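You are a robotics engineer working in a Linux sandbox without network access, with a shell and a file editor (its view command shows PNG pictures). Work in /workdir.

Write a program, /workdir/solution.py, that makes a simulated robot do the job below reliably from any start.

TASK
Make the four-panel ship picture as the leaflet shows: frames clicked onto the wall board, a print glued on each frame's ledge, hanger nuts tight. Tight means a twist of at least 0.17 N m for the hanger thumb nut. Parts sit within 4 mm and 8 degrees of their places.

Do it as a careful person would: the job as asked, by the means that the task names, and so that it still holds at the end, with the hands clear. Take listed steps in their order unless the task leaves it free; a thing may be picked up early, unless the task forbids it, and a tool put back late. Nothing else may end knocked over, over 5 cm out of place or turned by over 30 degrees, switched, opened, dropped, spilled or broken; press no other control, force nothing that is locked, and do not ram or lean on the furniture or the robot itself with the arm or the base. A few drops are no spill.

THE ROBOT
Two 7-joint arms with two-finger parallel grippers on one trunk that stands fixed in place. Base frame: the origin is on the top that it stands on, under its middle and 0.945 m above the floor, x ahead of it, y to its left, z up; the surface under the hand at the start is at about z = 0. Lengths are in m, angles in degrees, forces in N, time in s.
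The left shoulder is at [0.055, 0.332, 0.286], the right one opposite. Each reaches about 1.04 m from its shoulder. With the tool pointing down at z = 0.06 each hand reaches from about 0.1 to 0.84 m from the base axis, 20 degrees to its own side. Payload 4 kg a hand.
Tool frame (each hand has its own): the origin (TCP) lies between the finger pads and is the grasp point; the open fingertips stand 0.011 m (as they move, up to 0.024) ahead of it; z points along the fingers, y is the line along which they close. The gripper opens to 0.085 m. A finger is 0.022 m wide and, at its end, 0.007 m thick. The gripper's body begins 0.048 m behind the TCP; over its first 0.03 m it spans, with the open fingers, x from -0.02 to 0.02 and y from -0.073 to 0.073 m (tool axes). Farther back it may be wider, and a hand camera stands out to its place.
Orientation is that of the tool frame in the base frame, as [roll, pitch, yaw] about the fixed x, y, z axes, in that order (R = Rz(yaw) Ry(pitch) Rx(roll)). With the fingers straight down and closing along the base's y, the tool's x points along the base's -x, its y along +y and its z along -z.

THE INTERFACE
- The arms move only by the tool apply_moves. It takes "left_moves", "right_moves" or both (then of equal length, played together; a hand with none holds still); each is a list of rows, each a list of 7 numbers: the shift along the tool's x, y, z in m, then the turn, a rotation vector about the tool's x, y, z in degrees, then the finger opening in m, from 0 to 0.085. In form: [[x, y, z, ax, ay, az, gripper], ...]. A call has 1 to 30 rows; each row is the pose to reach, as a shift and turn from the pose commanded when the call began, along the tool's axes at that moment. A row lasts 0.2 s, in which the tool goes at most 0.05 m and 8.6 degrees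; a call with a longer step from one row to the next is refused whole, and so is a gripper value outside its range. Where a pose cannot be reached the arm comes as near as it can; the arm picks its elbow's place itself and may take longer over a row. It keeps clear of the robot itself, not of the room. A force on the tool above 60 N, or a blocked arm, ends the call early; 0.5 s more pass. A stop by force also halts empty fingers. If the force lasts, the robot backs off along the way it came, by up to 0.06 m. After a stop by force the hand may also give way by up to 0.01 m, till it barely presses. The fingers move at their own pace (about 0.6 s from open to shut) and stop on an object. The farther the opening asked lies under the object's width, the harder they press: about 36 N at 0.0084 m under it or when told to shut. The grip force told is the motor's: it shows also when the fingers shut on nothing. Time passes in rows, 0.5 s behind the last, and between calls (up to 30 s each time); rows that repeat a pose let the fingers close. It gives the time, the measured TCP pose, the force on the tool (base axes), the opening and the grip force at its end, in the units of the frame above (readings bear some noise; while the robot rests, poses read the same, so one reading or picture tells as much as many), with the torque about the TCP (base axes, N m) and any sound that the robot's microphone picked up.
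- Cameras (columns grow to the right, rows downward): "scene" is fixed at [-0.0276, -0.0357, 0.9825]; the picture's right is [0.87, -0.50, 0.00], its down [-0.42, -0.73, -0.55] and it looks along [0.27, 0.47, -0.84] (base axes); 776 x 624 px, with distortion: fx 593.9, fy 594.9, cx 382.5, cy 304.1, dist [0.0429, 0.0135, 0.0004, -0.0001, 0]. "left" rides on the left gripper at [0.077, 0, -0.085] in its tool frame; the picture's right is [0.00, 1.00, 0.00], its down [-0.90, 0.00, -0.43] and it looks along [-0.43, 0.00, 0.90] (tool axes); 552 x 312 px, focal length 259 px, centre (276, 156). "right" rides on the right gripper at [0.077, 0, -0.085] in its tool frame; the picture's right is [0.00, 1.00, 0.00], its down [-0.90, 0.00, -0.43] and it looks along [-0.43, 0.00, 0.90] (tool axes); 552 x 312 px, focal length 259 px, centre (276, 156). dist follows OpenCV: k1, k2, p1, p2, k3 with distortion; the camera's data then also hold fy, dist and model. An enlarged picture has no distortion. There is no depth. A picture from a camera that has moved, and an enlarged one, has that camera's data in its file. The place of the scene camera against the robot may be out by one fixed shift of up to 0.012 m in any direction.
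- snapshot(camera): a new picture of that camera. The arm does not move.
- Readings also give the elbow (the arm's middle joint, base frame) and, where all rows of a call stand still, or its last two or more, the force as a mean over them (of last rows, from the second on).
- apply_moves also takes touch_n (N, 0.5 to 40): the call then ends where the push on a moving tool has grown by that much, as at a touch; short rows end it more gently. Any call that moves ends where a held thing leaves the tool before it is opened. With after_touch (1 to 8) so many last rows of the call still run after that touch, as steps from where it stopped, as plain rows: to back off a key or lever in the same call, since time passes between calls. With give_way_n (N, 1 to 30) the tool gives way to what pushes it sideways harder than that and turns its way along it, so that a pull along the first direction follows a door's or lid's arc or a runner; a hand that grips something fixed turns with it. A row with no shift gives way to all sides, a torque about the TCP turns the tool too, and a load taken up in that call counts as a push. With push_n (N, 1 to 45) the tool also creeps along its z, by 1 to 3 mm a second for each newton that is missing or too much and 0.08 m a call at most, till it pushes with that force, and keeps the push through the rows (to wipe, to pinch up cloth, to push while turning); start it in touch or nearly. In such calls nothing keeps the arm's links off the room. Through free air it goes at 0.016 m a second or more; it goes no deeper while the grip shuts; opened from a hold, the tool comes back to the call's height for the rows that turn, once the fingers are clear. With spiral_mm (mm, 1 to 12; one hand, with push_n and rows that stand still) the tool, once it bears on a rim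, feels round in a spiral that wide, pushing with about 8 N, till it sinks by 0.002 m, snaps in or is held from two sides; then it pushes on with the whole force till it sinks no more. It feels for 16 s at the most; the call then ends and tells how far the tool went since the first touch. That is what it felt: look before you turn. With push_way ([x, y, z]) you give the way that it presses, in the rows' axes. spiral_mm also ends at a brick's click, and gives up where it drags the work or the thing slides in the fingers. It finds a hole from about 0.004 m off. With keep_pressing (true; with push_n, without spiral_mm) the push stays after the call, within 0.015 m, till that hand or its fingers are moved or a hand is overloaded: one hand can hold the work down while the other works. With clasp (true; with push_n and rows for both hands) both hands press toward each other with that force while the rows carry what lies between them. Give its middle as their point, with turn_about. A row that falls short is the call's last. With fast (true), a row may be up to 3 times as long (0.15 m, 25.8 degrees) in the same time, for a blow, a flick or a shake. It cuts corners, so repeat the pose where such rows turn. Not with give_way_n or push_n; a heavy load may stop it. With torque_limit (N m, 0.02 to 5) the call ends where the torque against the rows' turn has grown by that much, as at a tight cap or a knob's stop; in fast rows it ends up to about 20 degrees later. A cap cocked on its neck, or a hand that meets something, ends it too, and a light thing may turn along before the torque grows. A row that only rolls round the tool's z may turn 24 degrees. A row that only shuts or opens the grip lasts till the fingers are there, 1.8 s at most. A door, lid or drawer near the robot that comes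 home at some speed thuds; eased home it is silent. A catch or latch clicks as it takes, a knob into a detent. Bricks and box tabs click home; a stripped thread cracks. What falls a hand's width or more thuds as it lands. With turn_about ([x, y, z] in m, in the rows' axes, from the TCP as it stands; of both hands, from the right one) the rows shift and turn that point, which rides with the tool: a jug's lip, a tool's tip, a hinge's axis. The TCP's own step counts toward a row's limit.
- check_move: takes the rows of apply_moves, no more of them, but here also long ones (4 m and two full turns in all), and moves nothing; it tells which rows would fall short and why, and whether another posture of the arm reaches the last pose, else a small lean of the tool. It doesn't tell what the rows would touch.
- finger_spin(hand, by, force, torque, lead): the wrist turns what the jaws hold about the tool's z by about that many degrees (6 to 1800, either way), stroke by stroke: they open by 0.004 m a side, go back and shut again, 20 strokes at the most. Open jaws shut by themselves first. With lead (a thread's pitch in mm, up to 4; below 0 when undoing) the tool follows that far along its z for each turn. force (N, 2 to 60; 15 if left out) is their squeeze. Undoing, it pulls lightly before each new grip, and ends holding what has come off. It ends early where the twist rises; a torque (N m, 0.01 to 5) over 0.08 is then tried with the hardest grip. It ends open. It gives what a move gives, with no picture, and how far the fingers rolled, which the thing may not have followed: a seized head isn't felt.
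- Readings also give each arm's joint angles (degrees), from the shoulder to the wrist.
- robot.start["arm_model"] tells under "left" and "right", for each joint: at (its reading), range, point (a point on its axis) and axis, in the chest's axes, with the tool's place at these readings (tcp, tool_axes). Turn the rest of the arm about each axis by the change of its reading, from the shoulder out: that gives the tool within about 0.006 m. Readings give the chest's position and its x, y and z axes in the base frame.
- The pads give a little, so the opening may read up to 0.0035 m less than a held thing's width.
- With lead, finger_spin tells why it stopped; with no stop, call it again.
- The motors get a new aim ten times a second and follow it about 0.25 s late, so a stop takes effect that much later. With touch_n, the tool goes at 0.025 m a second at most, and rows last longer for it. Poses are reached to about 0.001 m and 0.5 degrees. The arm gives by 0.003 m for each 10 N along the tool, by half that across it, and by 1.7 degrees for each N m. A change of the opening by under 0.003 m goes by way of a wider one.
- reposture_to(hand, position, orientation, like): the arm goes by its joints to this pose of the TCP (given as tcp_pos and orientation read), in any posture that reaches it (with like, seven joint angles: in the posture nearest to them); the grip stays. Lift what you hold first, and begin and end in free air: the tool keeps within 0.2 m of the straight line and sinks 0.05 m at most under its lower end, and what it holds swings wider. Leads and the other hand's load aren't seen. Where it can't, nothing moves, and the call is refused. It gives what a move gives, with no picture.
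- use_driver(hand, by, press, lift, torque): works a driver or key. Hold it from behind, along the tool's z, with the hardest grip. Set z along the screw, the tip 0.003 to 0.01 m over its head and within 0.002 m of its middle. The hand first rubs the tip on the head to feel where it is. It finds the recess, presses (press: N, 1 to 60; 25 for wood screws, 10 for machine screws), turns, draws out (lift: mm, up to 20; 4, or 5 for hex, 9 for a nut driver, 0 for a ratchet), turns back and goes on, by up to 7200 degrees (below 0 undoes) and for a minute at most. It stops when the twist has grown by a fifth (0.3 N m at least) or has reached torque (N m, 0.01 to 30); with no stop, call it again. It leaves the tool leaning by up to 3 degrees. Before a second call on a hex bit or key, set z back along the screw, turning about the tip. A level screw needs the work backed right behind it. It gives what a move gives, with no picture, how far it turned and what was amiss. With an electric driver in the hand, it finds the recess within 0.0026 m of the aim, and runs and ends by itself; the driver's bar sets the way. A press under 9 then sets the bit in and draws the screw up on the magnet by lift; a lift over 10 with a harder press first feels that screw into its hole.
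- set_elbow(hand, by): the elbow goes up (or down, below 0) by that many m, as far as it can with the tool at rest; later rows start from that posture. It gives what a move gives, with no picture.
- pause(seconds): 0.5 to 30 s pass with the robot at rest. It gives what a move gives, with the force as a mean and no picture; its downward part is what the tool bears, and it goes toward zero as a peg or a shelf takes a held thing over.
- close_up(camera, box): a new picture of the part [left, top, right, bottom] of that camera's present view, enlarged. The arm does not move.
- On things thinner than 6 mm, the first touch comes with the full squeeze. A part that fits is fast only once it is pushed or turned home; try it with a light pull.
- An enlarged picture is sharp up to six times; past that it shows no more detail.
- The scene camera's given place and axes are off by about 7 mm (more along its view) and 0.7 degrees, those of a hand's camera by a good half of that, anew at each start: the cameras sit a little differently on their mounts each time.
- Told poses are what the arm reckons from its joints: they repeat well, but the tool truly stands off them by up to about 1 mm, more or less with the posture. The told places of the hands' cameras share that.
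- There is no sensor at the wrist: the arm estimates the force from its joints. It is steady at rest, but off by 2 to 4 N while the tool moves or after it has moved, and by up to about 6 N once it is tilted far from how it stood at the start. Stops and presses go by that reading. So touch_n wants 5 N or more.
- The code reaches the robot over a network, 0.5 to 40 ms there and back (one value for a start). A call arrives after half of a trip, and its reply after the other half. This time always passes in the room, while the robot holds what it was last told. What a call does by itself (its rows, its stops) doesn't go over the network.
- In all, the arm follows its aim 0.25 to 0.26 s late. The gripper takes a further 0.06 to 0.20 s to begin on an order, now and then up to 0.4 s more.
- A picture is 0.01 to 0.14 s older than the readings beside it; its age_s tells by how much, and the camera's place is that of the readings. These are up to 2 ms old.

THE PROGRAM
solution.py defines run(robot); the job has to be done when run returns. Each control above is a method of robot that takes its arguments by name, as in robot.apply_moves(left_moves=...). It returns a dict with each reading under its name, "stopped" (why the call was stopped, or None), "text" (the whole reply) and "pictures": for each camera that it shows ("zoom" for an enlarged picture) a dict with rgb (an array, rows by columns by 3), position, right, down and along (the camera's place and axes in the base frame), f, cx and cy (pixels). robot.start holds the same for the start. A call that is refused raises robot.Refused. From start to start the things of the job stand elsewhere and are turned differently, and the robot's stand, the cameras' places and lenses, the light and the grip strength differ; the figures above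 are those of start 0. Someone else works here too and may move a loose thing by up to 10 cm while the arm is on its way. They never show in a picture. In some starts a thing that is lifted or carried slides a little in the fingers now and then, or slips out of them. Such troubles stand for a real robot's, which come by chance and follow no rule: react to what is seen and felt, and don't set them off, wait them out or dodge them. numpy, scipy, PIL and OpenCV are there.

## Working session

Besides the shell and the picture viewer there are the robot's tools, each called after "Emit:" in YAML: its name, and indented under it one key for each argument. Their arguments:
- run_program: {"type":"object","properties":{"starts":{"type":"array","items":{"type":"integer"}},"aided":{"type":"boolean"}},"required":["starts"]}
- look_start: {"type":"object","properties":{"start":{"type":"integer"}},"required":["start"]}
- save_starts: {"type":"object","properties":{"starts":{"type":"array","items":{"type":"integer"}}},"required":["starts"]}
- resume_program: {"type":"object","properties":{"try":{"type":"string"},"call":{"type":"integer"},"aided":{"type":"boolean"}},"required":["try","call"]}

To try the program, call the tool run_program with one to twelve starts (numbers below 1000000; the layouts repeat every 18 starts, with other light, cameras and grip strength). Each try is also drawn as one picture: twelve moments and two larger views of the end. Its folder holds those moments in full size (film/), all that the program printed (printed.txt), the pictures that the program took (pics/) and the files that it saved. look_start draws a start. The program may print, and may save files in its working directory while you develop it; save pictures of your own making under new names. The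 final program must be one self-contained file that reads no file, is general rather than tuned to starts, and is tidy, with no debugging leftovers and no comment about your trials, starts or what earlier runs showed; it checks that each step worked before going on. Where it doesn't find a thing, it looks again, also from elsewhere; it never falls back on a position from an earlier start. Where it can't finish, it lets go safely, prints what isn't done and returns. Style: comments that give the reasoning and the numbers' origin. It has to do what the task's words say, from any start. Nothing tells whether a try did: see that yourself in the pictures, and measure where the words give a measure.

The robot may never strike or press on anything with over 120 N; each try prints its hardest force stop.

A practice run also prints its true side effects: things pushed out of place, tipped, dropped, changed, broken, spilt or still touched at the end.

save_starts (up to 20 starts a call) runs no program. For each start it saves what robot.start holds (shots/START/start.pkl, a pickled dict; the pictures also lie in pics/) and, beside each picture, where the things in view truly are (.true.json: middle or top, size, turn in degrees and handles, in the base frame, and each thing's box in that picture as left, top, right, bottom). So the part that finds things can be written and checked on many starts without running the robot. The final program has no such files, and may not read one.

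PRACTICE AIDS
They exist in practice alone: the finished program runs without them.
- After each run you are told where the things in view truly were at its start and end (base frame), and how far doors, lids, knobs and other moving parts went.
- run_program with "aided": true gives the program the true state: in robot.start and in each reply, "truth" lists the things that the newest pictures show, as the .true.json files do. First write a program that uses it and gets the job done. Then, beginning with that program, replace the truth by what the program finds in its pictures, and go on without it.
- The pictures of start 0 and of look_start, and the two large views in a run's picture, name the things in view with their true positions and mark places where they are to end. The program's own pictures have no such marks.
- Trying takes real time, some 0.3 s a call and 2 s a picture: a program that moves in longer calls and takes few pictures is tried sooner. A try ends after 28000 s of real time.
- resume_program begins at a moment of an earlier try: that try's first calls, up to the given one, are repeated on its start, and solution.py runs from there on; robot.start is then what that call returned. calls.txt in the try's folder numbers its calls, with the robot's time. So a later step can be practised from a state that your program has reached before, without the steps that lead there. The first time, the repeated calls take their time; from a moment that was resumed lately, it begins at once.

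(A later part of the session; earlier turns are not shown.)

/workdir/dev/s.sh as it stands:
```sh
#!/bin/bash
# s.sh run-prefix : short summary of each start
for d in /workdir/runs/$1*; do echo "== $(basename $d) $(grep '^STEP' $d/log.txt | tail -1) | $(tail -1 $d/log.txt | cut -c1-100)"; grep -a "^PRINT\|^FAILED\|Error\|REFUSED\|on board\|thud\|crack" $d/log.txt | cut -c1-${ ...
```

Emit:
run_program:
  starts: [127,128,129,130,113,132,133,134,135,137,138,122]
  aided: true

```text
start 127: the program ran to its end; ended at 1664 s after 844 calls; force stops 0; side effects: none; picture: runs/037_start127/film.png
truly, at the start (base frame, m): wall board middle [0.309, 0.459, 0.015], turned -89.0 degrees; rock print middle [0.395, 0.125, 0.021], turned -93.0 degrees; bow print middle [0.231, 0.133, 0.021], turned -93.0 degrees; stern print middle [0.39, 0.035, 0.021], turned -93.0 degrees; wave print middle [0.226, 0.044, 0.021], turned -93.0 degrees; brass wall hanger middle [0.069, 0.732, 0.002], turned 105.0 degrees; brass wall hanger middle [0.347, 0.691, 0.012], turned 125.0 degrees; small box frame middle [0.28, 0.767, 0.011], turned -88.0 degrees; small box frame middle [0.182, 0.932, 0.011], turned -27.0 degrees; small box frame middle [0.494, 0.778, 0.011], turned -88.0 degrees; small box frame middle [0.497, 0.914, 0.011], turned -100.0 degrees; hanger thumb nut middle [0.239, 0.216, 0.007], turned -174.0 degrees; hanger thumb nut middle [0.136, 0.243, 0.007], turned -21.0 degrees; ship picture leaflet middle [0.534, 0.44, 0.133], turned -93.0 degrees; small glue bottle middle [0.375, 0.217, 0.063], turned -88.0 degrees; print rest middle [0.31, 0.084, 0.009], turned -93.0 degrees
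truly, at the end (base frame, m): wall board middle [0.308, 0.457, 0.015], turned -89.0 degrees; rock print middle [0.289, 0.59, 0.034], turned -89.0 degrees; bow print middle [0.289, 0.501, 0.034], turned -89.0 degrees; stern print middle [0.292, 0.412, 0.034], turned -90.0 degrees; wave print middle [0.293, 0.324, 0.034], turned -89.0 degrees; brass wall hanger middle [0.403, 0.339, 0.016], turned -89.0 degrees; brass wall hanger middle [0.401, 0.578, 0.016], turned -90.0 degrees; small box frame middle [0.289, 0.59, 0.025], turned -89.0 degrees; small box frame middle [0.291, 0.412, 0.025], turned 91.0 degrees; small box frame middle [0.29, 0.501, 0.025], turned 91.0 degrees; small box frame middle [0.292, 0.323, 0.025], turned 91.0 degrees; hanger thumb nut middle [0.397, 0.578, 0.025], turned -57.0 degrees; hanger thumb nut middle [0.4, 0.338, 0.025], turned -174.0 degrees; hanger rest middle [0.32, 0.682, 0.005], turned 0.0 degrees
truly, parts that move: second turn button turns from 0 (shut) to 110 (open) degrees: 0 at the start, 0 to 0 on the way, 0 at the end; sixth turn button turns from 0 (shut) to 110 (open) degrees: 0 at the start, 0 to 0 on the way, 0 at the end; first turn button turns from 0 (shut) to 110 (open) degrees: 0 at the start, 0 to 0 on the way, 0 at the end; fourth turn button turns from 0 (shut) to 110 (open) degrees: 0 at the start, 0 to 0 on the way, 0 at the end; fifth turn button turns from 0 (shut) to 110 (open) degrees: 0 at the start, 0 to 0 on the way, 0 at the end; third turn button turns from 0 (shut) to 110 (open) degrees: 0 at the start, 0 to 0 on the way, 0 at the end

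start 128: the program ran to its end; ended at 1882 s after 830 calls; force stops 0; side effects: none; picture: runs/037_start128/film.png
truly, at the start (base frame, m): wall board middle [0.32, 0.504, 0.015], turned -90.0 degrees; rock print middle [0.418, 0.19, 0.021], turned -90.0 degrees; bow print middle [0.254, 0.189, 0.021], turned -90.0 degrees; stern print middle [0.419, 0.1, 0.021], turned -90.0 degrees; wave print middle [0.255, 0.099, 0.021], turned -90.0 degrees; brass wall hanger middle [0.149, 0.482, 0.002], turned -67.0 degrees; brass wall hanger middle [0.096, 0.55, 0.002], turned 156.0 degrees; small box frame middle [0.279, 0.84, 0.011], turned -86.0 degrees; small box frame middle [0.354, 1.006, 0.011], turned 179.0 degrees; small box frame middle [0.509, 0.813, 0.011], turned -116.0 degrees; small box frame middle [0.499, 0.992, 0.011], turned 136.0 degrees; hanger thumb nut middle [0.153, 0.398, 0.007], turned 135.0 degrees; fifth turn button middle [0.415, -0.137, 0.026], turned to 0.0 degrees (shut 0.0, open 110.0); fourth turn button middle [0.336, -0.137, 0.026], turned to 0.0 degrees (shut 0.0, open 110.0); print rest middle [0.336, 0.144, 0.009], turned -90.0 degrees; long walnut moulding middle [0.365, -0.139, 0.011], turned 0.0 degrees
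truly, at the end (base frame, m): wall board middle [0.32, 0.505, 0.015], turned -90.0 degrees; rock print middle [0.302, 0.639, 0.035], turned -90.0 degrees; bow print middle [0.486, 0.141, 0.023], turned -109.0 degrees; stern print middle [0.419, 0.1, 0.021], turned -90.0 degrees; wave print middle [0.255, 0.099, 0.021], turned -90.0 degrees; brass wall hanger middle [0.149, 0.482, 0.002], turned -67.0 degrees; brass wall hanger middle [0.096, 0.55, 0.002], turned 156.0 degrees; small box frame middle [0.301, 0.638, 0.025], turned -90.0 degrees; small box frame middle [0.302, 0.46, 0.025], turned -90.0 degrees; small box frame middle [0.302, 0.549, 0.025], turned -90.0 degrees; small box frame middle [0.303, 0.371, 0.025], turned -90.0 degrees; hanger thumb nut middle [0.153, 0.398, 0.007], turned 135.0 degrees; hanger thumb nut middle [0.141, 0.035, 0.007], turned -109.0 degrees; hanger rest middle [0.32, 0.732, 0.005], turned 0.0 degrees
truly, parts that move: fifth turn button turns from 0 (shut) to 110 (open) degrees: 0 at the start, 0 to 0 on the way, 0 at the end; fourth turn button turns from 0 (shut) to 110 (open) degrees: 0 at the start, 0 to 0 on the way, 0 at the end; second turn button turns from 0 (shut) to 110 (open) degrees: 0 at the start, 0 to 0 on the way, 0 at the end; first turn button turns from 0 (shut) to 110 (open) degrees: 0 at the start, 0 to 0 on the way, 0 at the end; sixth turn button turns from 0 (shut) to 110 (open) degrees: 0 at the start, 0 to 0 on the way, 0 at the end; third turn button turns from 0 (shut) to 110 (open) degrees: 0 at the start, 0 to 0 on the way, 0 at the end

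start 129: the program ran to its end; ended at 1571 s after 829 calls; force stops 0; side effects: none; picture: runs/037_start129/film.png
truly, at the start (base frame, m): wall board middle [0.318, 0.5, 0.015], turned -90.0 degrees; rock print middle [0.457, 0.175, 0.021], turned -90.0 degrees; bow print middle [0.293, 0.175, 0.021], turned -90.0 degrees; stern print middle [0.457, 0.085, 0.021], turned -90.0 degrees; wave print middle [0.293, 0.085, 0.021], turned -90.0 degrees; brass wall hanger middle [0.165, 0.423, 0.002], turned 51.0 degrees; brass wall hanger middle [0.104, 0.593, 0.002], turned 149.0 degrees; small box frame middle [0.264, 0.807, 0.011], turned -87.0 degrees; small box frame middle [0.306, 0.961, 0.011], turned 26.0 degrees; small box frame middle [0.507, 0.838, 0.011], turned -86.0 degrees; small box frame middle [0.488, 1.007, 0.011], turned 15.0 degrees; hanger thumb nut middle [0.34, -0.017, 0.007], turned 88.0 degrees; hanger thumb nut middle [0.427, 0.263, 0.007], turned 22.0 degrees; print rest middle [0.375, 0.13, 0.009], turned -90.0 degrees; small glue bottle middle [0.323, 0.263, 0.063], turned -128.0 degrees; fourth turn button middle [0.336, -0.137, 0.026], turned to 0.0 degrees (shut 0.0, open 110.0)
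truly, at the end (base frame, m): wall board middle [0.315, 0.494, 0.015], turned -91.0 degrees; rock print middle [0.298, 0.627, 0.035], turned -90.0 degrees; bow print middle [0.297, 0.538, 0.034], turned -91.0 degrees; stern print middle [0.297, 0.449, 0.034], turned -91.0 degrees; wave print middle [0.297, 0.361, 0.034], turned -91.0 degrees; brass wall hanger middle [0.409, 0.374, 0.016], turned -90.0 degrees; brass wall hanger middle [0.41, 0.613, 0.016], turned -90.0 degrees; small box frame middle [0.299, 0.628, 0.025], turned -91.0 degrees; small box frame middle [0.297, 0.45, 0.025], turned 90.0 degrees; small box frame middle [0.298, 0.539, 0.025], turned -90.0 degrees; small box frame middle [0.296, 0.361, 0.025], turned 89.0 degrees; hanger thumb nut middle [0.404, 0.373, 0.025], turned 154.0 degrees; hanger thumb nut middle [0.406, 0.613, 0.025], turned 94.0 degrees; hanger rest middle [0.32, 0.732, 0.005], turned 0.0 degrees
truly, parts that move: fourth turn button turns from 0 (shut) to 110 (open) degrees: 0 at the start, 0 to 0 on the way, 0 at the end; fifth turn button turns from 0 (shut) to 110 (open) degrees: 0 at the start, 0 to 0 on the way, 0 at the end; third turn button turns from 0 (shut) to 110 (open) degrees: 0 at the start, 0 to 0 on the way, 0 at the end; sixth turn button turns from 0 (shut) to 110 (open) degrees: 0 at the start, 0 to 0 on the way, 0 at the end

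start 130: the program ran to its end; ended at 1597 s after 803 calls; force stops 0; side effects: none; picture: runs/037_start130/film.png
truly, at the start (base frame, m): wall board middle [0.268, 0.5, 0.015], turned -90.0 degrees; rock print middle [0.395, 0.146, 0.021], turned -87.0 degrees; bow print middle [0.232, 0.139, 0.021], turned -87.0 degrees; stern print middle [0.399, 0.057, 0.021], turned -87.0 degrees; wave print middle [0.236, 0.049, 0.021], turned -87.0 degrees; brass wall hanger middle [0.107, 0.683, 0.002], turned 120.0 degrees; brass wall hanger middle [0.1, 0.978, 0.002], turned -106.0 degrees; small box frame middle [0.058, 0.783, 0.011], turned -86.0 degrees; small box frame middle [0.149, 0.884, 0.011], turned -91.0 degrees; small box frame middle [0.416, 0.806, 0.011], turned 85.0 degrees; small box frame middle [0.372, 0.947, 0.011], turned -113.0 degrees; hanger thumb nut middle [0.05, 0.476, 0.007], turned -96.0 degrees; hanger thumb nut middle [0.234, 0.254, 0.007], turned -53.0 degrees; ship picture leaflet middle [0.491, 0.495, 0.133], turned -90.0 degrees; print rest middle [0.315, 0.098, 0.009], turned -87.0 degrees; small glue bottle middle [0.346, 0.243, 0.063], turned -98.0 degrees
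truly, at the end (base frame, m): wall board middle [0.271, 0.498, 0.015], turned -91.0 degrees; rock print middle [0.256, 0.631, 0.034], turned -90.0 degrees; bow print middle [0.254, 0.542, 0.034], turned -90.0 degrees; stern print middle [0.253, 0.454, 0.034], turned -90.0 degrees; wave print middle [0.251, 0.365, 0.034], turned -91.0 degrees; brass wall hanger middle [0.366, 0.616, 0.016], turned -95.0 degrees; brass wall hanger middle [0.364, 0.377, 0.016], turned -91.0 degrees; small box frame middle [0.253, 0.543, 0.025], turned -91.0 degrees; small box frame middle [0.253, 0.454, 0.025], turned -91.0 degrees; small box frame middle [0.254, 0.632, 0.025], turned 89.0 degrees; small box frame middle [0.252, 0.365, 0.025], turned 89.0 degrees; hanger thumb nut middle [0.36, 0.377, 0.025], turned 151.0 degrees; hanger thumb nut middle [0.362, 0.617, 0.025], turned 97.0 degrees; hanger rest middle [0.27, 0.732, 0.005], turned 0.0 degrees; ship picture leaflet middle [0.491, 0.495, 0.133], turned -90.0 degrees
truly, parts that move: second turn button turns from 0 (shut) to 110 (open) degrees: 0 at the start, 0 to 0 on the way, 0 at the end; sixth turn button turns from 0 (shut) to 110 (open) degrees: 0 at the start, 0 to 0 on the way, 0 at the end; fourth turn button turns from 0 (shut) to 110 (open) degrees: 0 at the start, 0 to 0 on the way, 0 at the end; fifth turn button turns from 0 (shut) to 110 (open) degrees: 0 at the start, 0 to 0 on the way, 0 at the end; third turn button turns from 0 (shut) to 110 (open) degrees: 0 at the start, 0 to 0 on the way, 0 at the end; first turn button turns from 0 (shut) to 110 (open) degrees: 0 at the start, 0 to 0 on the way, 0 at the end

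start 113: the program ran to its end; ended at 1393 s after 725 calls; force stops 0; side effects: none; picture: runs/037_start113/film.png
truly, at the start (base frame, m): wall board middle [0.318, 0.5, 0.015], turned -90.0 degrees; rock print middle [0.414, 0.189, 0.021], turned -90.0 degrees; bow print middle [0.25, 0.189, 0.021], turned -90.0 degrees; stern print middle [0.414, 0.099, 0.021], turned -90.0 degrees; wave print middle [0.25, 0.099, 0.021], turned -90.0 degrees; brass wall hanger middle [0.317, 0.858, 0.002], turned 71.0 degrees; brass wall hanger middle [0.104, 0.662, 0.002], turned 129.0 degrees; small box frame middle [0.198, 0.834, 0.011], turned -90.0 degrees; small box frame middle [0.239, 1.005, 0.011], turned 81.0 degrees; small box frame middle [0.49, 0.823, 0.011], turned -113.0 degrees; small box frame middle [0.442, 0.982, 0.011], turned 136.0 degrees; hanger thumb nut middle [0.453, 0.004, 0.007], turned 114.0 degrees; hanger thumb nut middle [0.17, 0.345, 0.007], turned -127.0 degrees; print rest middle [0.332, 0.144, 0.009], turned -90.0 degrees; fourth turn button middle [0.336, -0.137, 0.026], turned to 0.0 degrees (shut 0.0, open 110.0); fifth turn button middle [0.415, -0.137, 0.026], turned to 0.0 degrees (shut 0.0, open 110.0)
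truly, at the end (base frame, m): wall board middle [0.313, 0.503, 0.015], turned -92.0 degrees; rock print middle [0.3, 0.637, 0.034], turned -92.0 degrees; bow print middle [0.297, 0.547, 0.034], turned -92.0 degrees; stern print middle [0.294, 0.46, 0.034], turned -91.0 degrees; wave print middle [0.291, 0.371, 0.034], turned -91.0 degrees; brass wall hanger middle [0.41, 0.62, 0.016], turned -92.0 degrees; brass wall hanger middle [0.404, 0.381, 0.016], turned -90.0 degrees; small box frame middle [0.299, 0.637, 0.025], turned -92.0 degrees; small box frame middle [0.291, 0.37, 0.025], turned -91.0 degrees; small box frame middle [0.297, 0.548, 0.025], turned -91.0 degrees; small box frame middle [0.294, 0.459, 0.025], turned -92.0 degrees; hanger thumb nut middle [0.4, 0.38, 0.025], turned -168.0 degrees; hanger thumb nut middle [0.407, 0.62, 0.025], turned -11.0 degrees; hanger rest middle [0.32, 0.732, 0.005], turned 0.0 degrees
truly, parts that move: fourth turn button turns from 0 (shut) to 110 (open) degrees: 0 at the start, 0 to 0 on the way, 0 at the end; fifth turn button turns from 0 (shut) to 110 (open) degrees: 0 at the start, 0 to 0 on the way, 0 at the end; second turn button turns from 0 (shut) to 110 (open) degrees: 0 at the start, 0 to 0 on the way, 0 at the end; first turn button turns from 0 (shut) to 110 (open) degrees: 0 at the start, 0 to 0 on the way, 0 at the end; sixth turn button turns from 0 (shut) to 110 (open) degrees: 0 at the start, 0 to 0 on the way, 0 at the end; third turn button turns from 0 (shut) to 110 (open) degrees: 0 at the start, 0 to 0 on the way, 0 at the end

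start 132: the program ran to its end; ended at 854 s after 492 calls; force stops 0; side effects: none; picture: runs/037_start132/film.png
truly, at the start (base frame, m): wall board middle [0.18, 0.545, 0.015], turned -180.0 degrees; rock print middle [0.34, 0.162, 0.021], turned -95.0 degrees; bow print middle [0.176, 0.176, 0.021], turned -95.0 degrees; stern print middle [0.332, 0.073, 0.021], turned -95.0 degrees; wave print middle [0.169, 0.086, 0.021], turned -95.0 degrees; brass wall hanger middle [0.176, 0.692, 0.012], turned 99.0 degrees; brass wall hanger middle [0.238, 0.786, 0.002], turned -102.0 degrees; small box frame middle [0.096, 0.794, 0.011], turned -92.0 degrees; small box frame middle [0.181, 0.967, 0.011], turned -173.0 degrees; small box frame middle [0.438, 0.826, 0.011], turned -84.0 degrees; small box frame middle [0.325, 0.986, 0.011], turned 154.0 degrees; hanger thumb nut middle [0.209, 0.382, 0.007], turned 50.0 degrees; hanger thumb nut middle [0.259, 0.296, 0.007], turned -168.0 degrees; ship picture leaflet middle [0.486, 0.466, 0.133], turned -88.0 degrees; fifth turn button middle [0.365, -0.137, 0.026], turned to 0.0 degrees (shut 0.0, open 110.0); fourth turn button middle [0.286, -0.137, 0.026], turned to 0.0 degrees (shut 0.0, open 110.0)
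truly, at the end (base frame, m): wall board middle [0.179, 0.545, 0.015], turned -180.0 degrees; rock print middle [0.312, 0.564, 0.034], turned -180.0 degrees; bow print middle [0.222, 0.564, 0.034], turned -180.0 degrees; stern print middle [0.134, 0.565, 0.036], turned -180.0 degrees; wave print middle [0.169, 0.086, 0.021], turned -95.0 degrees; brass wall hanger middle [0.176, 0.692, 0.012], turned 99.0 degrees; brass wall hanger middle [0.238, 0.786, 0.002], turned -102.0 degrees; small box frame middle [0.224, 0.563, 0.025], turned -179.0 degrees; small box frame middle [0.135, 0.563, 0.025], turned 0.0 degrees; small box frame middle [0.313, 0.564, 0.025], turned -180.0 degrees; small box frame middle [0.046, 0.562, 0.025], turned 1.0 degrees; hanger thumb nut middle [0.209, 0.382, 0.007], turned 50.0 degrees; hanger thumb nut middle [0.259, 0.296, 0.007], turned -168.0 degrees; hanger rest middle [0.243, 0.71, 0.005], turned 11.0 degrees; ship picture leaflet middle [0.486, 0.466, 0.133], turned -88.0 degrees
truly, parts that move: fifth turn button turns from 0 (shut) to 110 (open) degrees: 0 at the start, 0 to 0 on the way, 0 at the end; fourth turn button turns from 0 (shut) to 110 (open) degrees: 0 at the start, 0 to 0 on the way, 0 at the end; second turn button turns from 0 (shut) to 110 (open) degrees: 0 at the start, 0 to 0 on the way, 0 at the end; first turn button turns from 0 (shut) to 110 (open) degrees: 0 at the start, 0 to 0 on the way, 0 at the end; sixth turn button turns from 0 (shut) to 110 (open) degrees: 0 at the start, 0 to 0 on the way, 0 at the end; third turn button turns from 0 (shut) to 110 (open) degrees: 0 at the start, 0 to 0 on the way, 0 at the end

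start 133: the program ran to its end; ended at 1400 s after 745 calls; force stops 0; side effects: none; picture: runs/037_start133/film.png
truly, at the start (base frame, m): wall board middle [0.298, 0.486, 0.015], turned 89.0 degrees; rock print middle [0.481, 0.169, 0.021], turned -90.0 degrees; bow print middle [0.317, 0.17, 0.021], turned -90.0 degrees; stern print middle [0.481, 0.079, 0.021], turned -90.0 degrees; wave print middle [0.317, 0.08, 0.021], turned -90.0 degrees; brass wall hanger middle [0.161, 0.737, 0.002], turned -17.0 degrees; brass wall hanger middle [0.133, 0.614, 0.002], turned -26.0 degrees; small box frame middle [0.28, 0.817, 0.011], turned -88.0 degrees; small box frame middle [0.102, 0.915, 0.011], turned -111.0 degrees; small box frame middle [0.47, 0.848, 0.011], turned -82.0 degrees; small box frame middle [0.442, 1.011, 0.011], turned -125.0 degrees; hanger thumb nut middle [0.281, 0.249, 0.007], turned -11.0 degrees; hanger thumb nut middle [0.169, 0.121, 0.007], turned 16.0 degrees; hanger rest middle [0.32, 0.732, 0.005], turned 0.0 degrees; fifth turn button middle [0.415, -0.137, 0.026], turned to 0.0 degrees (shut 0.0, open 110.0); fourth turn button middle [0.336, -0.137, 0.026], turned to 0.0 degrees (shut 0.0, open 110.0)
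truly, at the end (base frame, m): wall board middle [0.298, 0.485, 0.015], turned 89.0 degrees; rock print middle [0.314, 0.351, 0.034], turned 89.0 degrees; bow print middle [0.315, 0.44, 0.034], turned 90.0 degrees; stern print middle [0.317, 0.528, 0.034], turned 89.0 degrees; wave print middle [0.317, 0.617, 0.034], turned 90.0 degrees; brass wall hanger middle [0.206, 0.606, 0.016], turned 89.0 degrees; brass wall hanger middle [0.201, 0.366, 0.016], turned 89.0 degrees; small box frame middle [0.315, 0.44, 0.025], turned 89.0 degrees; small box frame middle [0.316, 0.529, 0.025], turned -91.0 degrees; small box frame middle [0.314, 0.351, 0.025], turned 89.0 degrees; small box frame middle [0.317, 0.618, 0.025], turned -90.0 degrees; hanger thumb nut middle [0.206, 0.366, 0.025], turned 52.0 degrees; hanger thumb nut middle [0.209, 0.606, 0.025], turned 20.0 degrees; hanger rest middle [0.32, 0.732, 0.005], turned 0.0 degrees
truly, parts that move: fifth turn button turns from 0 (shut) to 110 (open) degrees: 0 at the start, 0 to 0 on the way, 0 at the end; fourth turn button turns from 0 (shut) to 110 (open) degrees: 0 at the start, 0 to 0 on the way, 0 at the end; second turn button turns from 0 (shut) to 110 (open) degrees: 0 at the start, 0 to 0 on the way, 0 at the end; first turn button turns from 0 (shut) to 110 (open) degrees: 0 at the start, 0 to 0 on the way, 0 at the end; sixth turn button turns from 0 (shut) to 110 (open) degrees: 0 at the start, 0 to 0 on the way, 0 at the end; third turn button turns from 0 (shut) to 110 (open) degrees: 0 at the start, 0 to 0 on the way, 0 at the end

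start 134: the program ran to its end; ended at 1633 s after 820 calls; force stops 0; side effects: none; picture: runs/037_start134/film.png
truly, at the start (base frame, m): wall board middle [0.268, 0.45, 0.015], turned -90.0 degrees; rock print middle [0.422, 0.139, 0.021], turned -89.0 degrees; bow print middle [0.258, 0.136, 0.021], turned -89.0 degrees; stern print middle [0.424, 0.049, 0.021], turned -89.0 degrees; wave print middle [0.26, 0.046, 0.021], turned -89.0 degrees; brass wall hanger middle [0.034, 0.64, 0.002], turned -179.0 degrees; brass wall hanger middle [0.375, 0.692, 0.002], turned 67.0 degrees; small box frame middle [0.236, 0.757, 0.011], turned -97.0 degrees; small box frame middle [0.17, 0.955, 0.011], turned -136.0 degrees; small box frame middle [0.42, 0.769, 0.011], turned -90.0 degrees; small box frame middle [0.368, 0.891, 0.011], turned 65.0 degrees; hanger thumb nut middle [0.106, 0.426, 0.007], turned 14.0 degrees; hanger thumb nut middle [0.453, -0.064, 0.007], turned 114.0 degrees; print rest middle [0.341, 0.092, 0.009], turned -89.0 degrees; small glue bottle middle [0.317, 0.218, 0.063], turned -93.0 degrees; ship picture leaflet middle [0.489, 0.45, 0.133], turned -90.0 degrees
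truly, at the end (base frame, m): wall board middle [0.268, 0.449, 0.015], turned -89.0 degrees; rock print middle [0.248, 0.582, 0.034], turned -89.0 degrees; bow print middle [0.25, 0.492, 0.034], turned -90.0 degrees; stern print middle [0.251, 0.403, 0.034], turned -89.0 degrees; wave print middle [0.252, 0.315, 0.034], turned -89.0 degrees; brass wall hanger middle [0.363, 0.33, 0.016], turned -89.0 degrees; brass wall hanger middle [0.361, 0.57, 0.016], turned -89.0 degrees; small box frame middle [0.248, 0.582, 0.025], turned -90.0 degrees; small box frame middle [0.251, 0.315, 0.025], turned -90.0 degrees; small box frame middle [0.249, 0.493, 0.025], turned -90.0 degrees; small box frame middle [0.25, 0.404, 0.025], turned 90.0 degrees; hanger thumb nut middle [0.357, 0.57, 0.025], turned 39.0 degrees; hanger thumb nut middle [0.359, 0.33, 0.025], turned 117.0 degrees; hanger rest middle [0.27, 0.682, 0.005], turned 0.0 degrees; first turn button middle [0.286, -0.373, 0.026], turned to 0.0 degrees (shut 0.0, open 110.0); long walnut moulding middle [0.315, -0.375, 0.011], turned 0.0 degrees
truly, parts that move: second turn button turns from 0 (shut) to 110 (open) degrees: 0 at the start, 0 to 0 on the way, 0 at the end; sixth turn button turns from 0 (shut) to 110 (open) degrees: 0 at the start, 0 to 0 on the way, 0 at the end; first turn button turns from 0 (shut) to 110 (open) degrees: 0 at the start, 0 to 0 on the way, 0 at the end; fourth turn button turns from 0 (shut) to 110 (open) degrees: 0 at the start, 0 to 0 on the way, 0 at the end; third turn button turns from 0 (shut) to 110 (open) degrees: 0 at the start, 0 to 0 on the way, 0 at the end

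start 135: the program ran to its end; ended at 753 s after 450 calls; force stops 0; side effects: none; picture: runs/037_start135/film.png
truly, at the start (base frame, m): wall board middle [0.323, 0.512, 0.015], turned -89.0 degrees; rock print middle [0.445, 0.135, 0.021], turned -97.0 degrees; bow print middle [0.282, 0.154, 0.021], turned -97.0 degrees; stern print middle [0.435, 0.046, 0.021], turned -97.0 degrees; wave print middle [0.272, 0.065, 0.021], turned -97.0 degrees; brass wall hanger middle [0.162, 0.573, 0.002], turned 50.0 degrees; brass wall hanger middle [0.352, 0.737, 0.012], turned 80.0 degrees; small box frame middle [0.267, 0.864, 0.011], turned -81.0 degrees; small box frame middle [0.234, 1.014, 0.011], turned 54.0 degrees; small box frame middle [0.47, 0.811, 0.011], turned -94.0 degrees; small box frame middle [0.452, 0.965, 0.011], turned -163.0 degrees; hanger thumb nut middle [0.189, 0.362, 0.007], turned 2.0 degrees; hanger thumb nut middle [0.238, 0.259, 0.007], turned -108.0 degrees; print rest middle [0.359, 0.1, 0.009], turned -97.0 degrees; fifth turn button middle [0.415, -0.137, 0.026], turned to 0.0 degrees (shut 0.0, open 110.0); fourth turn button middle [0.336, -0.137, 0.026], turned to 0.0 degrees (shut 0.0, open 110.0)
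truly, at the end (base frame, m): wall board middle [0.323, 0.512, 0.015], turned -89.0 degrees; rock print middle [0.304, 0.645, 0.034], turned -89.0 degrees; bow print middle [0.303, 0.554, 0.036], turned -89.0 degrees; stern print middle [0.435, 0.046, 0.021], turned -97.0 degrees; wave print middle [0.272, 0.065, 0.021], turned -97.0 degrees; brass wall hanger middle [0.352, 0.737, 0.012], turned 80.0 degrees; small box frame middle [0.303, 0.645, 0.025], turned -89.0 degrees; small box frame middle [0.308, 0.378, 0.025], turned 91.0 degrees; small box frame middle [0.304, 0.556, 0.025], turned -89.0 degrees; small box frame middle [0.306, 0.467, 0.025], turned -89.0 degrees; hanger thumb nut middle [0.189, 0.362, 0.007], turned 2.0 degrees; hanger thumb nut middle [0.238, 0.259, 0.007], turned -108.0 degrees; hanger rest middle [0.345, 0.732, 0.005], turned 2.0 degrees
truly, parts that move: fifth turn button turns from 0 (shut) to 110 (open) degrees: 0 at the start, 0 to 0 on the way, 0 at the end; fourth turn button turns from 0 (shut) to 110 (open) degrees: 0 at the start, 0 to 0 on the way, 0 at the end; second turn button turns from 0 (shut) to 110 (open) degrees: 0 at the start, 0 to 0 on the way, 0 at the end; first turn button turns from 0 (shut) to 110 (open) degrees: 0 at the start, 0 to 0 on the way, 0 at the end; sixth turn button turns from 0 (shut) to 110 (open) degrees: 0 at the start, 0 to 0 on the way, 0 at the end; third turn button turns from 0 (shut) to 110 (open) degrees: 0 at the start, 0 to 0 on the way, 0 at the end

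start 137: the program ran to its end; ended at 1410 s after 747 calls; force stops 0; side effects: none; picture: runs/037_start137/film.png
truly, at the start (base frame, m): wall board middle [0.222, 0.515, 0.015], turned 1.0 degrees; rock print middle [0.429, 0.165, 0.021], turned -91.0 degrees; bow print middle [0.265, 0.168, 0.021], turned -91.0 degrees; stern print middle [0.427, 0.075, 0.021], turned -91.0 degrees; wave print middle [0.263, 0.078, 0.021], turned -91.0 degrees; brass wall hanger middle [0.224, 0.731, 0.008], turned -77.0 degrees; brass wall hanger middle [0.182, 0.673, 0.002], turned 114.0 degrees; small box frame middle [0.241, 0.814, 0.011], turned 77.0 degrees; small box frame middle [0.242, 0.98, 0.011], turned 103.0 degrees; small box frame middle [0.452, 0.819, 0.011], turned -97.0 degrees; small box frame middle [0.486, 0.982, 0.011], turned 40.0 degrees; hanger thumb nut middle [0.362, 0.34, 0.007], turned -137.0 degrees; hanger thumb nut middle [0.361, -0.053, 0.007], turned -164.0 degrees; print rest middle [0.346, 0.122, 0.009], turned -91.0 degrees; fifth turn button middle [0.415, -0.137, 0.026], turned to 0.0 degrees (shut 0.0, open 110.0); fourth turn button middle [0.336, -0.137, 0.026], turned to 0.0 degrees (shut 0.0, open 110.0)
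truly, at the end (base frame, m): wall board middle [0.22, 0.515, 0.015], turned 1.0 degrees; rock print middle [0.086, 0.494, 0.034], turned 0.0 degrees; bow print middle [0.175, 0.496, 0.034], turned 1.0 degrees; stern print middle [0.264, 0.497, 0.034], turned 0.0 degrees; wave print middle [0.355, 0.498, 0.034], turned 1.0 degrees; brass wall hanger middle [0.339, 0.61, 0.016], turned 1.0 degrees; brass wall hanger middle [0.1, 0.607, 0.016], turned -3.0 degrees; small box frame middle [0.087, 0.495, 0.025], turned -179.0 degrees; small box frame middle [0.265, 0.497, 0.025], turned 1.0 degrees; small box frame middle [0.176, 0.496, 0.025], turned -180.0 degrees; small box frame middle [0.354, 0.498, 0.025], turned 0.0 degrees; hanger thumb nut middle [0.099, 0.604, 0.025], turned 32.0 degrees; hanger thumb nut middle [0.339, 0.606, 0.025], turned -88.0 degrees; hanger rest middle [0.32, 0.732, 0.005], turned 0.0 degrees
truly, parts that move: fifth turn button turns from 0 (shut) to 110 (open) degrees: 0 at the start, 0 to 0 on the way, 0 at the end; fourth turn button turns from 0 (shut) to 110 (open) degrees: 0 at the start, 0 to 0 on the way, 0 at the end; second turn button turns from 0 (shut) to 110 (open) degrees: 0 at the start, 0 to 0 on the way, 0 at the end; first turn button turns from 0 (shut) to 110 (open) degrees: 0 at the start, 0 to 0 on the way, 0 at the end; sixth turn button turns from 0 (shut) to 110 (open) degrees: 0 at the start, 0 to 0 on the way, 0 at the end; third turn button turns from 0 (shut) to 110 (open) degrees: 0 at the start, 0 to 0 on the way, 0 at the end

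start 138: the program ran to its end; ended at 1758 s after 904 calls; force stops 0; side effects: none; picture: runs/037_start138/film.png
truly, at the start (base frame, m): wall board middle [0.213, -0.089, 0.015], turned -85.0 degrees; rock print middle [0.453, -0.419, 0.021], turned -90.0 degrees; bow print middle [0.289, -0.42, 0.021], turned -90.0 degrees; stern print middle [0.453, -0.509, 0.021], turned -90.0 degrees; wave print middle [0.289, -0.51, 0.021], turned -90.0 degrees; brass wall hanger middle [0.289, 0.282, 0.002], turned 90.0 degrees; brass wall hanger middle [0.336, 0.135, 0.012], turned -92.0 degrees; small box frame middle [0.123, 0.172, 0.011], turned -99.0 degrees; small box frame middle [0.207, 0.36, 0.011], turned -80.0 degrees; small box frame middle [0.43, 0.215, 0.011], turned -83.0 degrees; small box frame middle [0.492, 0.357, 0.011], turned -1.0 degrees; hanger thumb nut middle [0.052, -0.252, 0.007], turned -155.0 degrees; hanger thumb nut middle [0.472, -0.599, 0.007], turned 156.0 degrees; ship picture leaflet middle [0.533, -0.113, 0.133], turned -87.0 degrees; print rest middle [0.371, -0.464, 0.009], turned -90.0 degrees; fifth turn button middle [0.414, -0.737, 0.026], turned to 0.0 degrees (shut 0.0, open 110.0)
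truly, at the end (base frame, m): wall board middle [0.227, -0.085, 0.015], turned -88.0 degrees; rock print middle [0.205, 0.047, 0.034], turned -88.0 degrees; bow print middle [0.208, -0.041, 0.034], turned -88.0 degrees; stern print middle [0.21, -0.131, 0.034], turned -89.0 degrees; wave print middle [0.213, -0.219, 0.034], turned -89.0 degrees; brass wall hanger middle [0.324, -0.203, 0.016], turned -92.0 degrees; small box frame middle [0.205, 0.048, 0.025], turned 92.0 degrees; small box frame middle [0.21, -0.13, 0.025], turned -88.0 degrees; small box frame middle [0.208, -0.041, 0.025], turned -88.0 degrees; small box frame middle [0.213, -0.219, 0.025], turned -88.0 degrees; hanger thumb nut middle [0.32, -0.202, 0.031], turned 92.0 degrees; small glue bottle middle [0.37, -0.217, 0.063], turned -47.0 degrees; ship picture leaflet middle [0.533, -0.113, 0.133], turned -87.0 degrees; hanger rest middle [0.293, 0.137, 0.005], turned -2.0 degrees; print rest middle [0.371, -0.464, 0.009], turned -90.0 degrees; fourth turn button middle [0.335, -0.737, 0.026], turned to 0.0 degrees (shut 0.0, open 110.0)
truly, parts that move: fifth turn button turns from 0 (shut) to 110 (open) degrees: 0 at the start, 0 to 0 on the way, 0 at the end; fourth turn button turns from 0 (shut) to 110 (open) degrees: 0 at the start, 0 to 0 on the way, 0 at the end

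start 122: the program ran to its end; ended at 830 s after 494 calls; force stops 0; side effects: none; picture: runs/037_start122/film.png
truly, at the start (base frame, m): wall board middle [0.324, 0.198, 0.015], turned -91.0 degrees; rock print middle [0.416, -0.173, 0.021], turned -86.0 degrees; bow print middle [0.252, -0.184, 0.021], turned -86.0 degrees; stern print middle [0.422, -0.262, 0.021], turned -86.0 degrees; wave print middle [0.258, -0.274, 0.021], turned -86.0 degrees; brass wall hanger middle [0.318, 0.441, 0.012], turned -91.0 degrees; small box frame middle [0.28, 0.517, 0.011], turned -88.0 degrees; small box frame middle [0.224, 0.682, 0.011], turned -52.0 degrees; small box frame middle [0.472, 0.537, 0.011], turned -90.0 degrees; small box frame middle [0.414, 0.703, 0.011], turned -21.0 degrees; hanger thumb nut middle [0.203, -0.034, 0.007], turned 120.0 degrees; hanger thumb nut middle [0.093, 0.1, 0.007], turned -35.0 degrees; small glue bottle middle [0.418, -0.06, 0.063], turned -85.0 degrees; ship picture leaflet middle [0.541, 0.207, 0.133], turned -90.0 degrees; hanger rest middle [0.275, 0.442, 0.005], turned -1.0 degrees; print rest middle [0.337, -0.223, 0.009], turned -86.0 degrees
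truly, at the end (base frame, m): wall board middle [0.324, 0.198, 0.015], turned -91.0 degrees; rock print middle [0.301, 0.332, 0.036], turned -90.0 degrees; bow print middle [0.306, 0.242, 0.034], turned -90.0 degrees; stern print middle [0.309, 0.155, 0.036], turned -91.0 degrees; wave print middle [0.258, -0.274, 0.021], turned -86.0 degrees; brass wall hanger middle [0.151, 0.414, 0.002], turned -6.0 degrees; brass wall hanger middle [0.318, 0.441, 0.012], turned -91.0 degrees; small box frame middle [0.308, 0.332, 0.025], turned -91.0 degrees; small box frame middle [0.305, 0.154, 0.025], turned -91.0 degrees; small box frame middle [0.307, 0.243, 0.025], turned -90.0 degrees; small box frame middle [0.304, 0.065, 0.025], turned -90.0 degrees; hanger thumb nut middle [0.203, -0.034, 0.007], turned 120.0 degrees; hanger thumb nut middle [0.093, 0.1, 0.007], turned -35.0 degrees; first turn button middle [0.335, -0.623, 0.026], turned to 0.0 degrees (shut 0.0, open 110.0); sixth turn button middle [0.375, -0.561, 0.026], turned to 0.0 degrees (shut 0.0, open 110.0); hanger rest middle [0.275, 0.442, 0.005], turned -1.0 degrees
truly, parts that move: fourth turn button turns from 0 (shut) to 110 (open) degrees: 0 at the start, 0 to 0 on the way, 0 at the end; fifth turn button turns from 0 (shut) to 110 (open) degrees: 0 at the start, 0 to 0 on the way, 0 at the end; third turn button turns from 0 (shut) to 110 (open) degrees: 0 at the start, 0 to 0 on the way, 0 at the end; sixth turn button turns from 0 (shut) to 110 (open) degrees: 0 at the start, 0 to 0 on the way, 0 at the end; first turn button turns from 0 (shut) to 110 (open) degrees: 0 at the start, 0 to 0 on the way, 0 at the end
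```

```bash
cd /workdir; dev/s.sh 037 200 | grep -v "on board"
```

```text
== 037_start113 STEP 20 tighten nut 2 call 612 t 0 | END 21 21
PRINT lay the rock print: the left arm was stopped: stopped in row 3 (left hand): the held thing left the tool; the commanded pose is now the measured one
  #343 l t=646 repost dq=2  p=[487.3, 215.1, 336.1] f=[-1.4, 0.7, -0.4] w=54.3 gf=0.1 tz=-0.05 q=[14, 4, -10, 102, 15, 54, 2] ['heard: thud', 'stopped (left hand): the held thing left the tool; the co
PRINT lay the stern print: the left arm was stopped: stopped (left hand): the held thing left the tool; the commanded pose is now the measured one
PRINT put on nut 2: the nut does not sit in its place
== 037_start122 STEP 12 press the stern print call 370 t 0 | END 12 21
PRINT click on frame 1: the left arm was stopped: stopped (left hand): the held thing left the tool; the commanded pose is now the measured one
PRINT press the bow print: the bow print lay 3.9 mm high
PRINT press the stern print: the stern print lay 4.6 mm high
PRINT press the stern print: the stern print lay 2.5 mm high
PRINT press the stern print: the stern print lay 2.5 mm high
PRINT press the stern print: the stern print lay 2.6 mm high
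PRINT press the stern print: the stern print lay 2.4 mm high
PRINT press the stern print: the stern print lay 2.6 mm high
PRINT press the stern print: the stern print lay 2.5 mm high
PRINT press the stern print: the stern print lay 2.5 mm high
FAILED
== 037_start127 STEP 20 tighten nut 2 call 700 t 0 | END 21 21
PRINT click on frame 1: the frame is not where it was
PRINT glue the ledges: the nozzle missed the ledge
PRINT glue the ledges: the nozzle missed the ledge
PRINT put on hanger 2: the hanger does not sit in its place
   REFUSED reposture_to it found no way there; nothing moved
== 037_start128 STEP 9 lay the bow print call 289 t 570 | ENOUGH
  #302 l t=593 repost dq=0  p=[384.4, 262.9, 264.9] f=[2.2, -0.5, -1.4] w=54.0 gf=0.1 tz=0.09 q=[9, -7, -11, 126, 13, 41, 7] ['heard: thud', 'stopped (left hand): the held thing left the tool; the com
PRINT lay the bow print: the left arm was stopped: stopped (left hand): the held thing left the tool; the commanded pose is now the measured one
   REFUSED reposture_to it found no way there; nothing moved
PRINT lay the bow print: not enough values to unpack (expected 2, got 1)
ValueError: not enough values to unpack (expected 2, got 1)
   REFUSED reposture_to it found no way there; nothing moved
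   REFUSED reposture_to it found no way there; nothing moved
   REFUSED reposture_to it found no way there; nothing moved
PRINT (lost bow print)
PRINT lay the bow print: the bow print is not to be found
   REFUSED reposture_to it found no way there; nothing moved
   REFUSED reposture_to it found no way there; nothing moved
PRINT (lost bow print)
PRINT lay the bow print: the bow print is not to be found
PRINT (lost bow print)
== 037_start129 STEP 20 tighten nut 2 call 717 t 0 | END 21 21
PRINT click on frame 2: the frame is not where it was
   REFUSED reposture_to it found no way there; nothing moved
PRINT put the glue back: the right hand did not get the bottle
PRINT press the rock print: the rock print lay 2.1 mm high
PRINT put on hanger 2: the hanger does not show in the fingers
PRINT put on hanger 2: the left arm was stopped: stopped in row 3 (left hand): the held thing left the tool; the commanded pose is now the measured one
== 037_start130 STEP 20 tighten nut 2 call 690 t 0 | END 21 21
PRINT put on nut 1: the nut does not sit in its place
PRINT put on nut 2: the nut is not where it was
PRINT put on nut 2: the nut does not show in the fingers
== 037_start132 STEP 12 press the stern print call 370 t 0 | END 12 21
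PRINT lay the bow print: the left arm was stopped: stopped in row 3 (left hand): the held thing left the tool; the commanded pose is now the measured one
PRINT press the stern print: the stern print lay 2.7 mm high
PRINT press the stern print: the stern print lay 2.5 mm high
PRINT press the stern print: the stern print lay 2.8 mm high
PRINT press the stern print: the stern print lay 2.7 mm high
PRINT press the stern print: the stern print lay 2.6 mm high
PRINT press the stern print: the stern print lay 2.9 mm high
PRINT press the stern print: the stern print lay 2.9 mm high
PRINT press the stern print: the stern print lay 2.7 mm high
FAILED
== 037_start133 STEP 20 tighten nut 2 call 625 t 0 | END 21 21
PRINT click on frame 1: the frame is not where it was
   REFUSED reposture_to it found no way there; nothing moved
   REFUSED reposture_to it found no way there; nothing moved
== 037_start134 STEP 20 tighten nut 2 call 704 t 0 | END 21 21
PRINT glue the ledges: the nozzle missed the ledge
PRINT glue the ledges: the nozzle missed the ledge
== 037_start135 STEP 10 press the bow print call 326 t 0 | END 10 21
PRINT click on frame 4: the frame is not where it was
   REFUSED reposture_to it found no way there; nothing moved
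PRINT press the bow print: the bow print lay 5.2 mm high
PRINT press the bow print: the bow print lay 4.5 mm high
PRINT press the bow print: the bow print lay 4.8 mm high
PRINT press the bow print: the bow print lay 4.5 mm high
PRINT press the bow print: the bow print lay 4.5 mm high
PRINT press the bow print: the bow print lay 4.6 mm high
PRINT press the bow print: the bow print lay 4.4 mm high
PRINT press the bow print: the bow print lay 4.7 mm high
FAILED
== 037_start137 STEP 20 tighten nut 2 call 639 t 0 | END 21 21
   REFUSED reposture_to it found no way there; nothing moved
PRINT put on nut 1: the nut does not sit in its place
== 037_start138 STEP 20 tighten nut 2 call 874 t 0 | ENOUGH
PRINT glue the ledges: the right arm was stopped: stopped (right hand): the held thing left the tool; the commanded pose is now the measured one
PRINT put on hanger 1: the hanger does not sit in its place
PRINT put on hanger 1: the hanger is not between the fingers
PRINT put on hanger 1: the hanger does not show in the fingers
PRINT put on hanger 1: the left arm was stopped: stopped in row 1 (left hand): the held thing left the tool; the commanded pose is now the measured one
PRINT put on hanger 1: the hanger is not between the fingers
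PRINT put on hanger 1: the hanger does not sit in its place
PRINT put on nut 1: the nut does not show in the fingers
PRINT put on nut 1: the nut does not show in the fingers
PRINT put on nut 1: the nut does not show in the fingers
PRINT tighten nut 2: no hand can turn the nut
PRINT tighten nut 2: no hand can turn the nut
PRINT tighten nut 2: no hand can turn the nut
PRINT tighten nut 2: no hand can turn the nut
PRINT tighten nut 2: no hand can turn the nut
```

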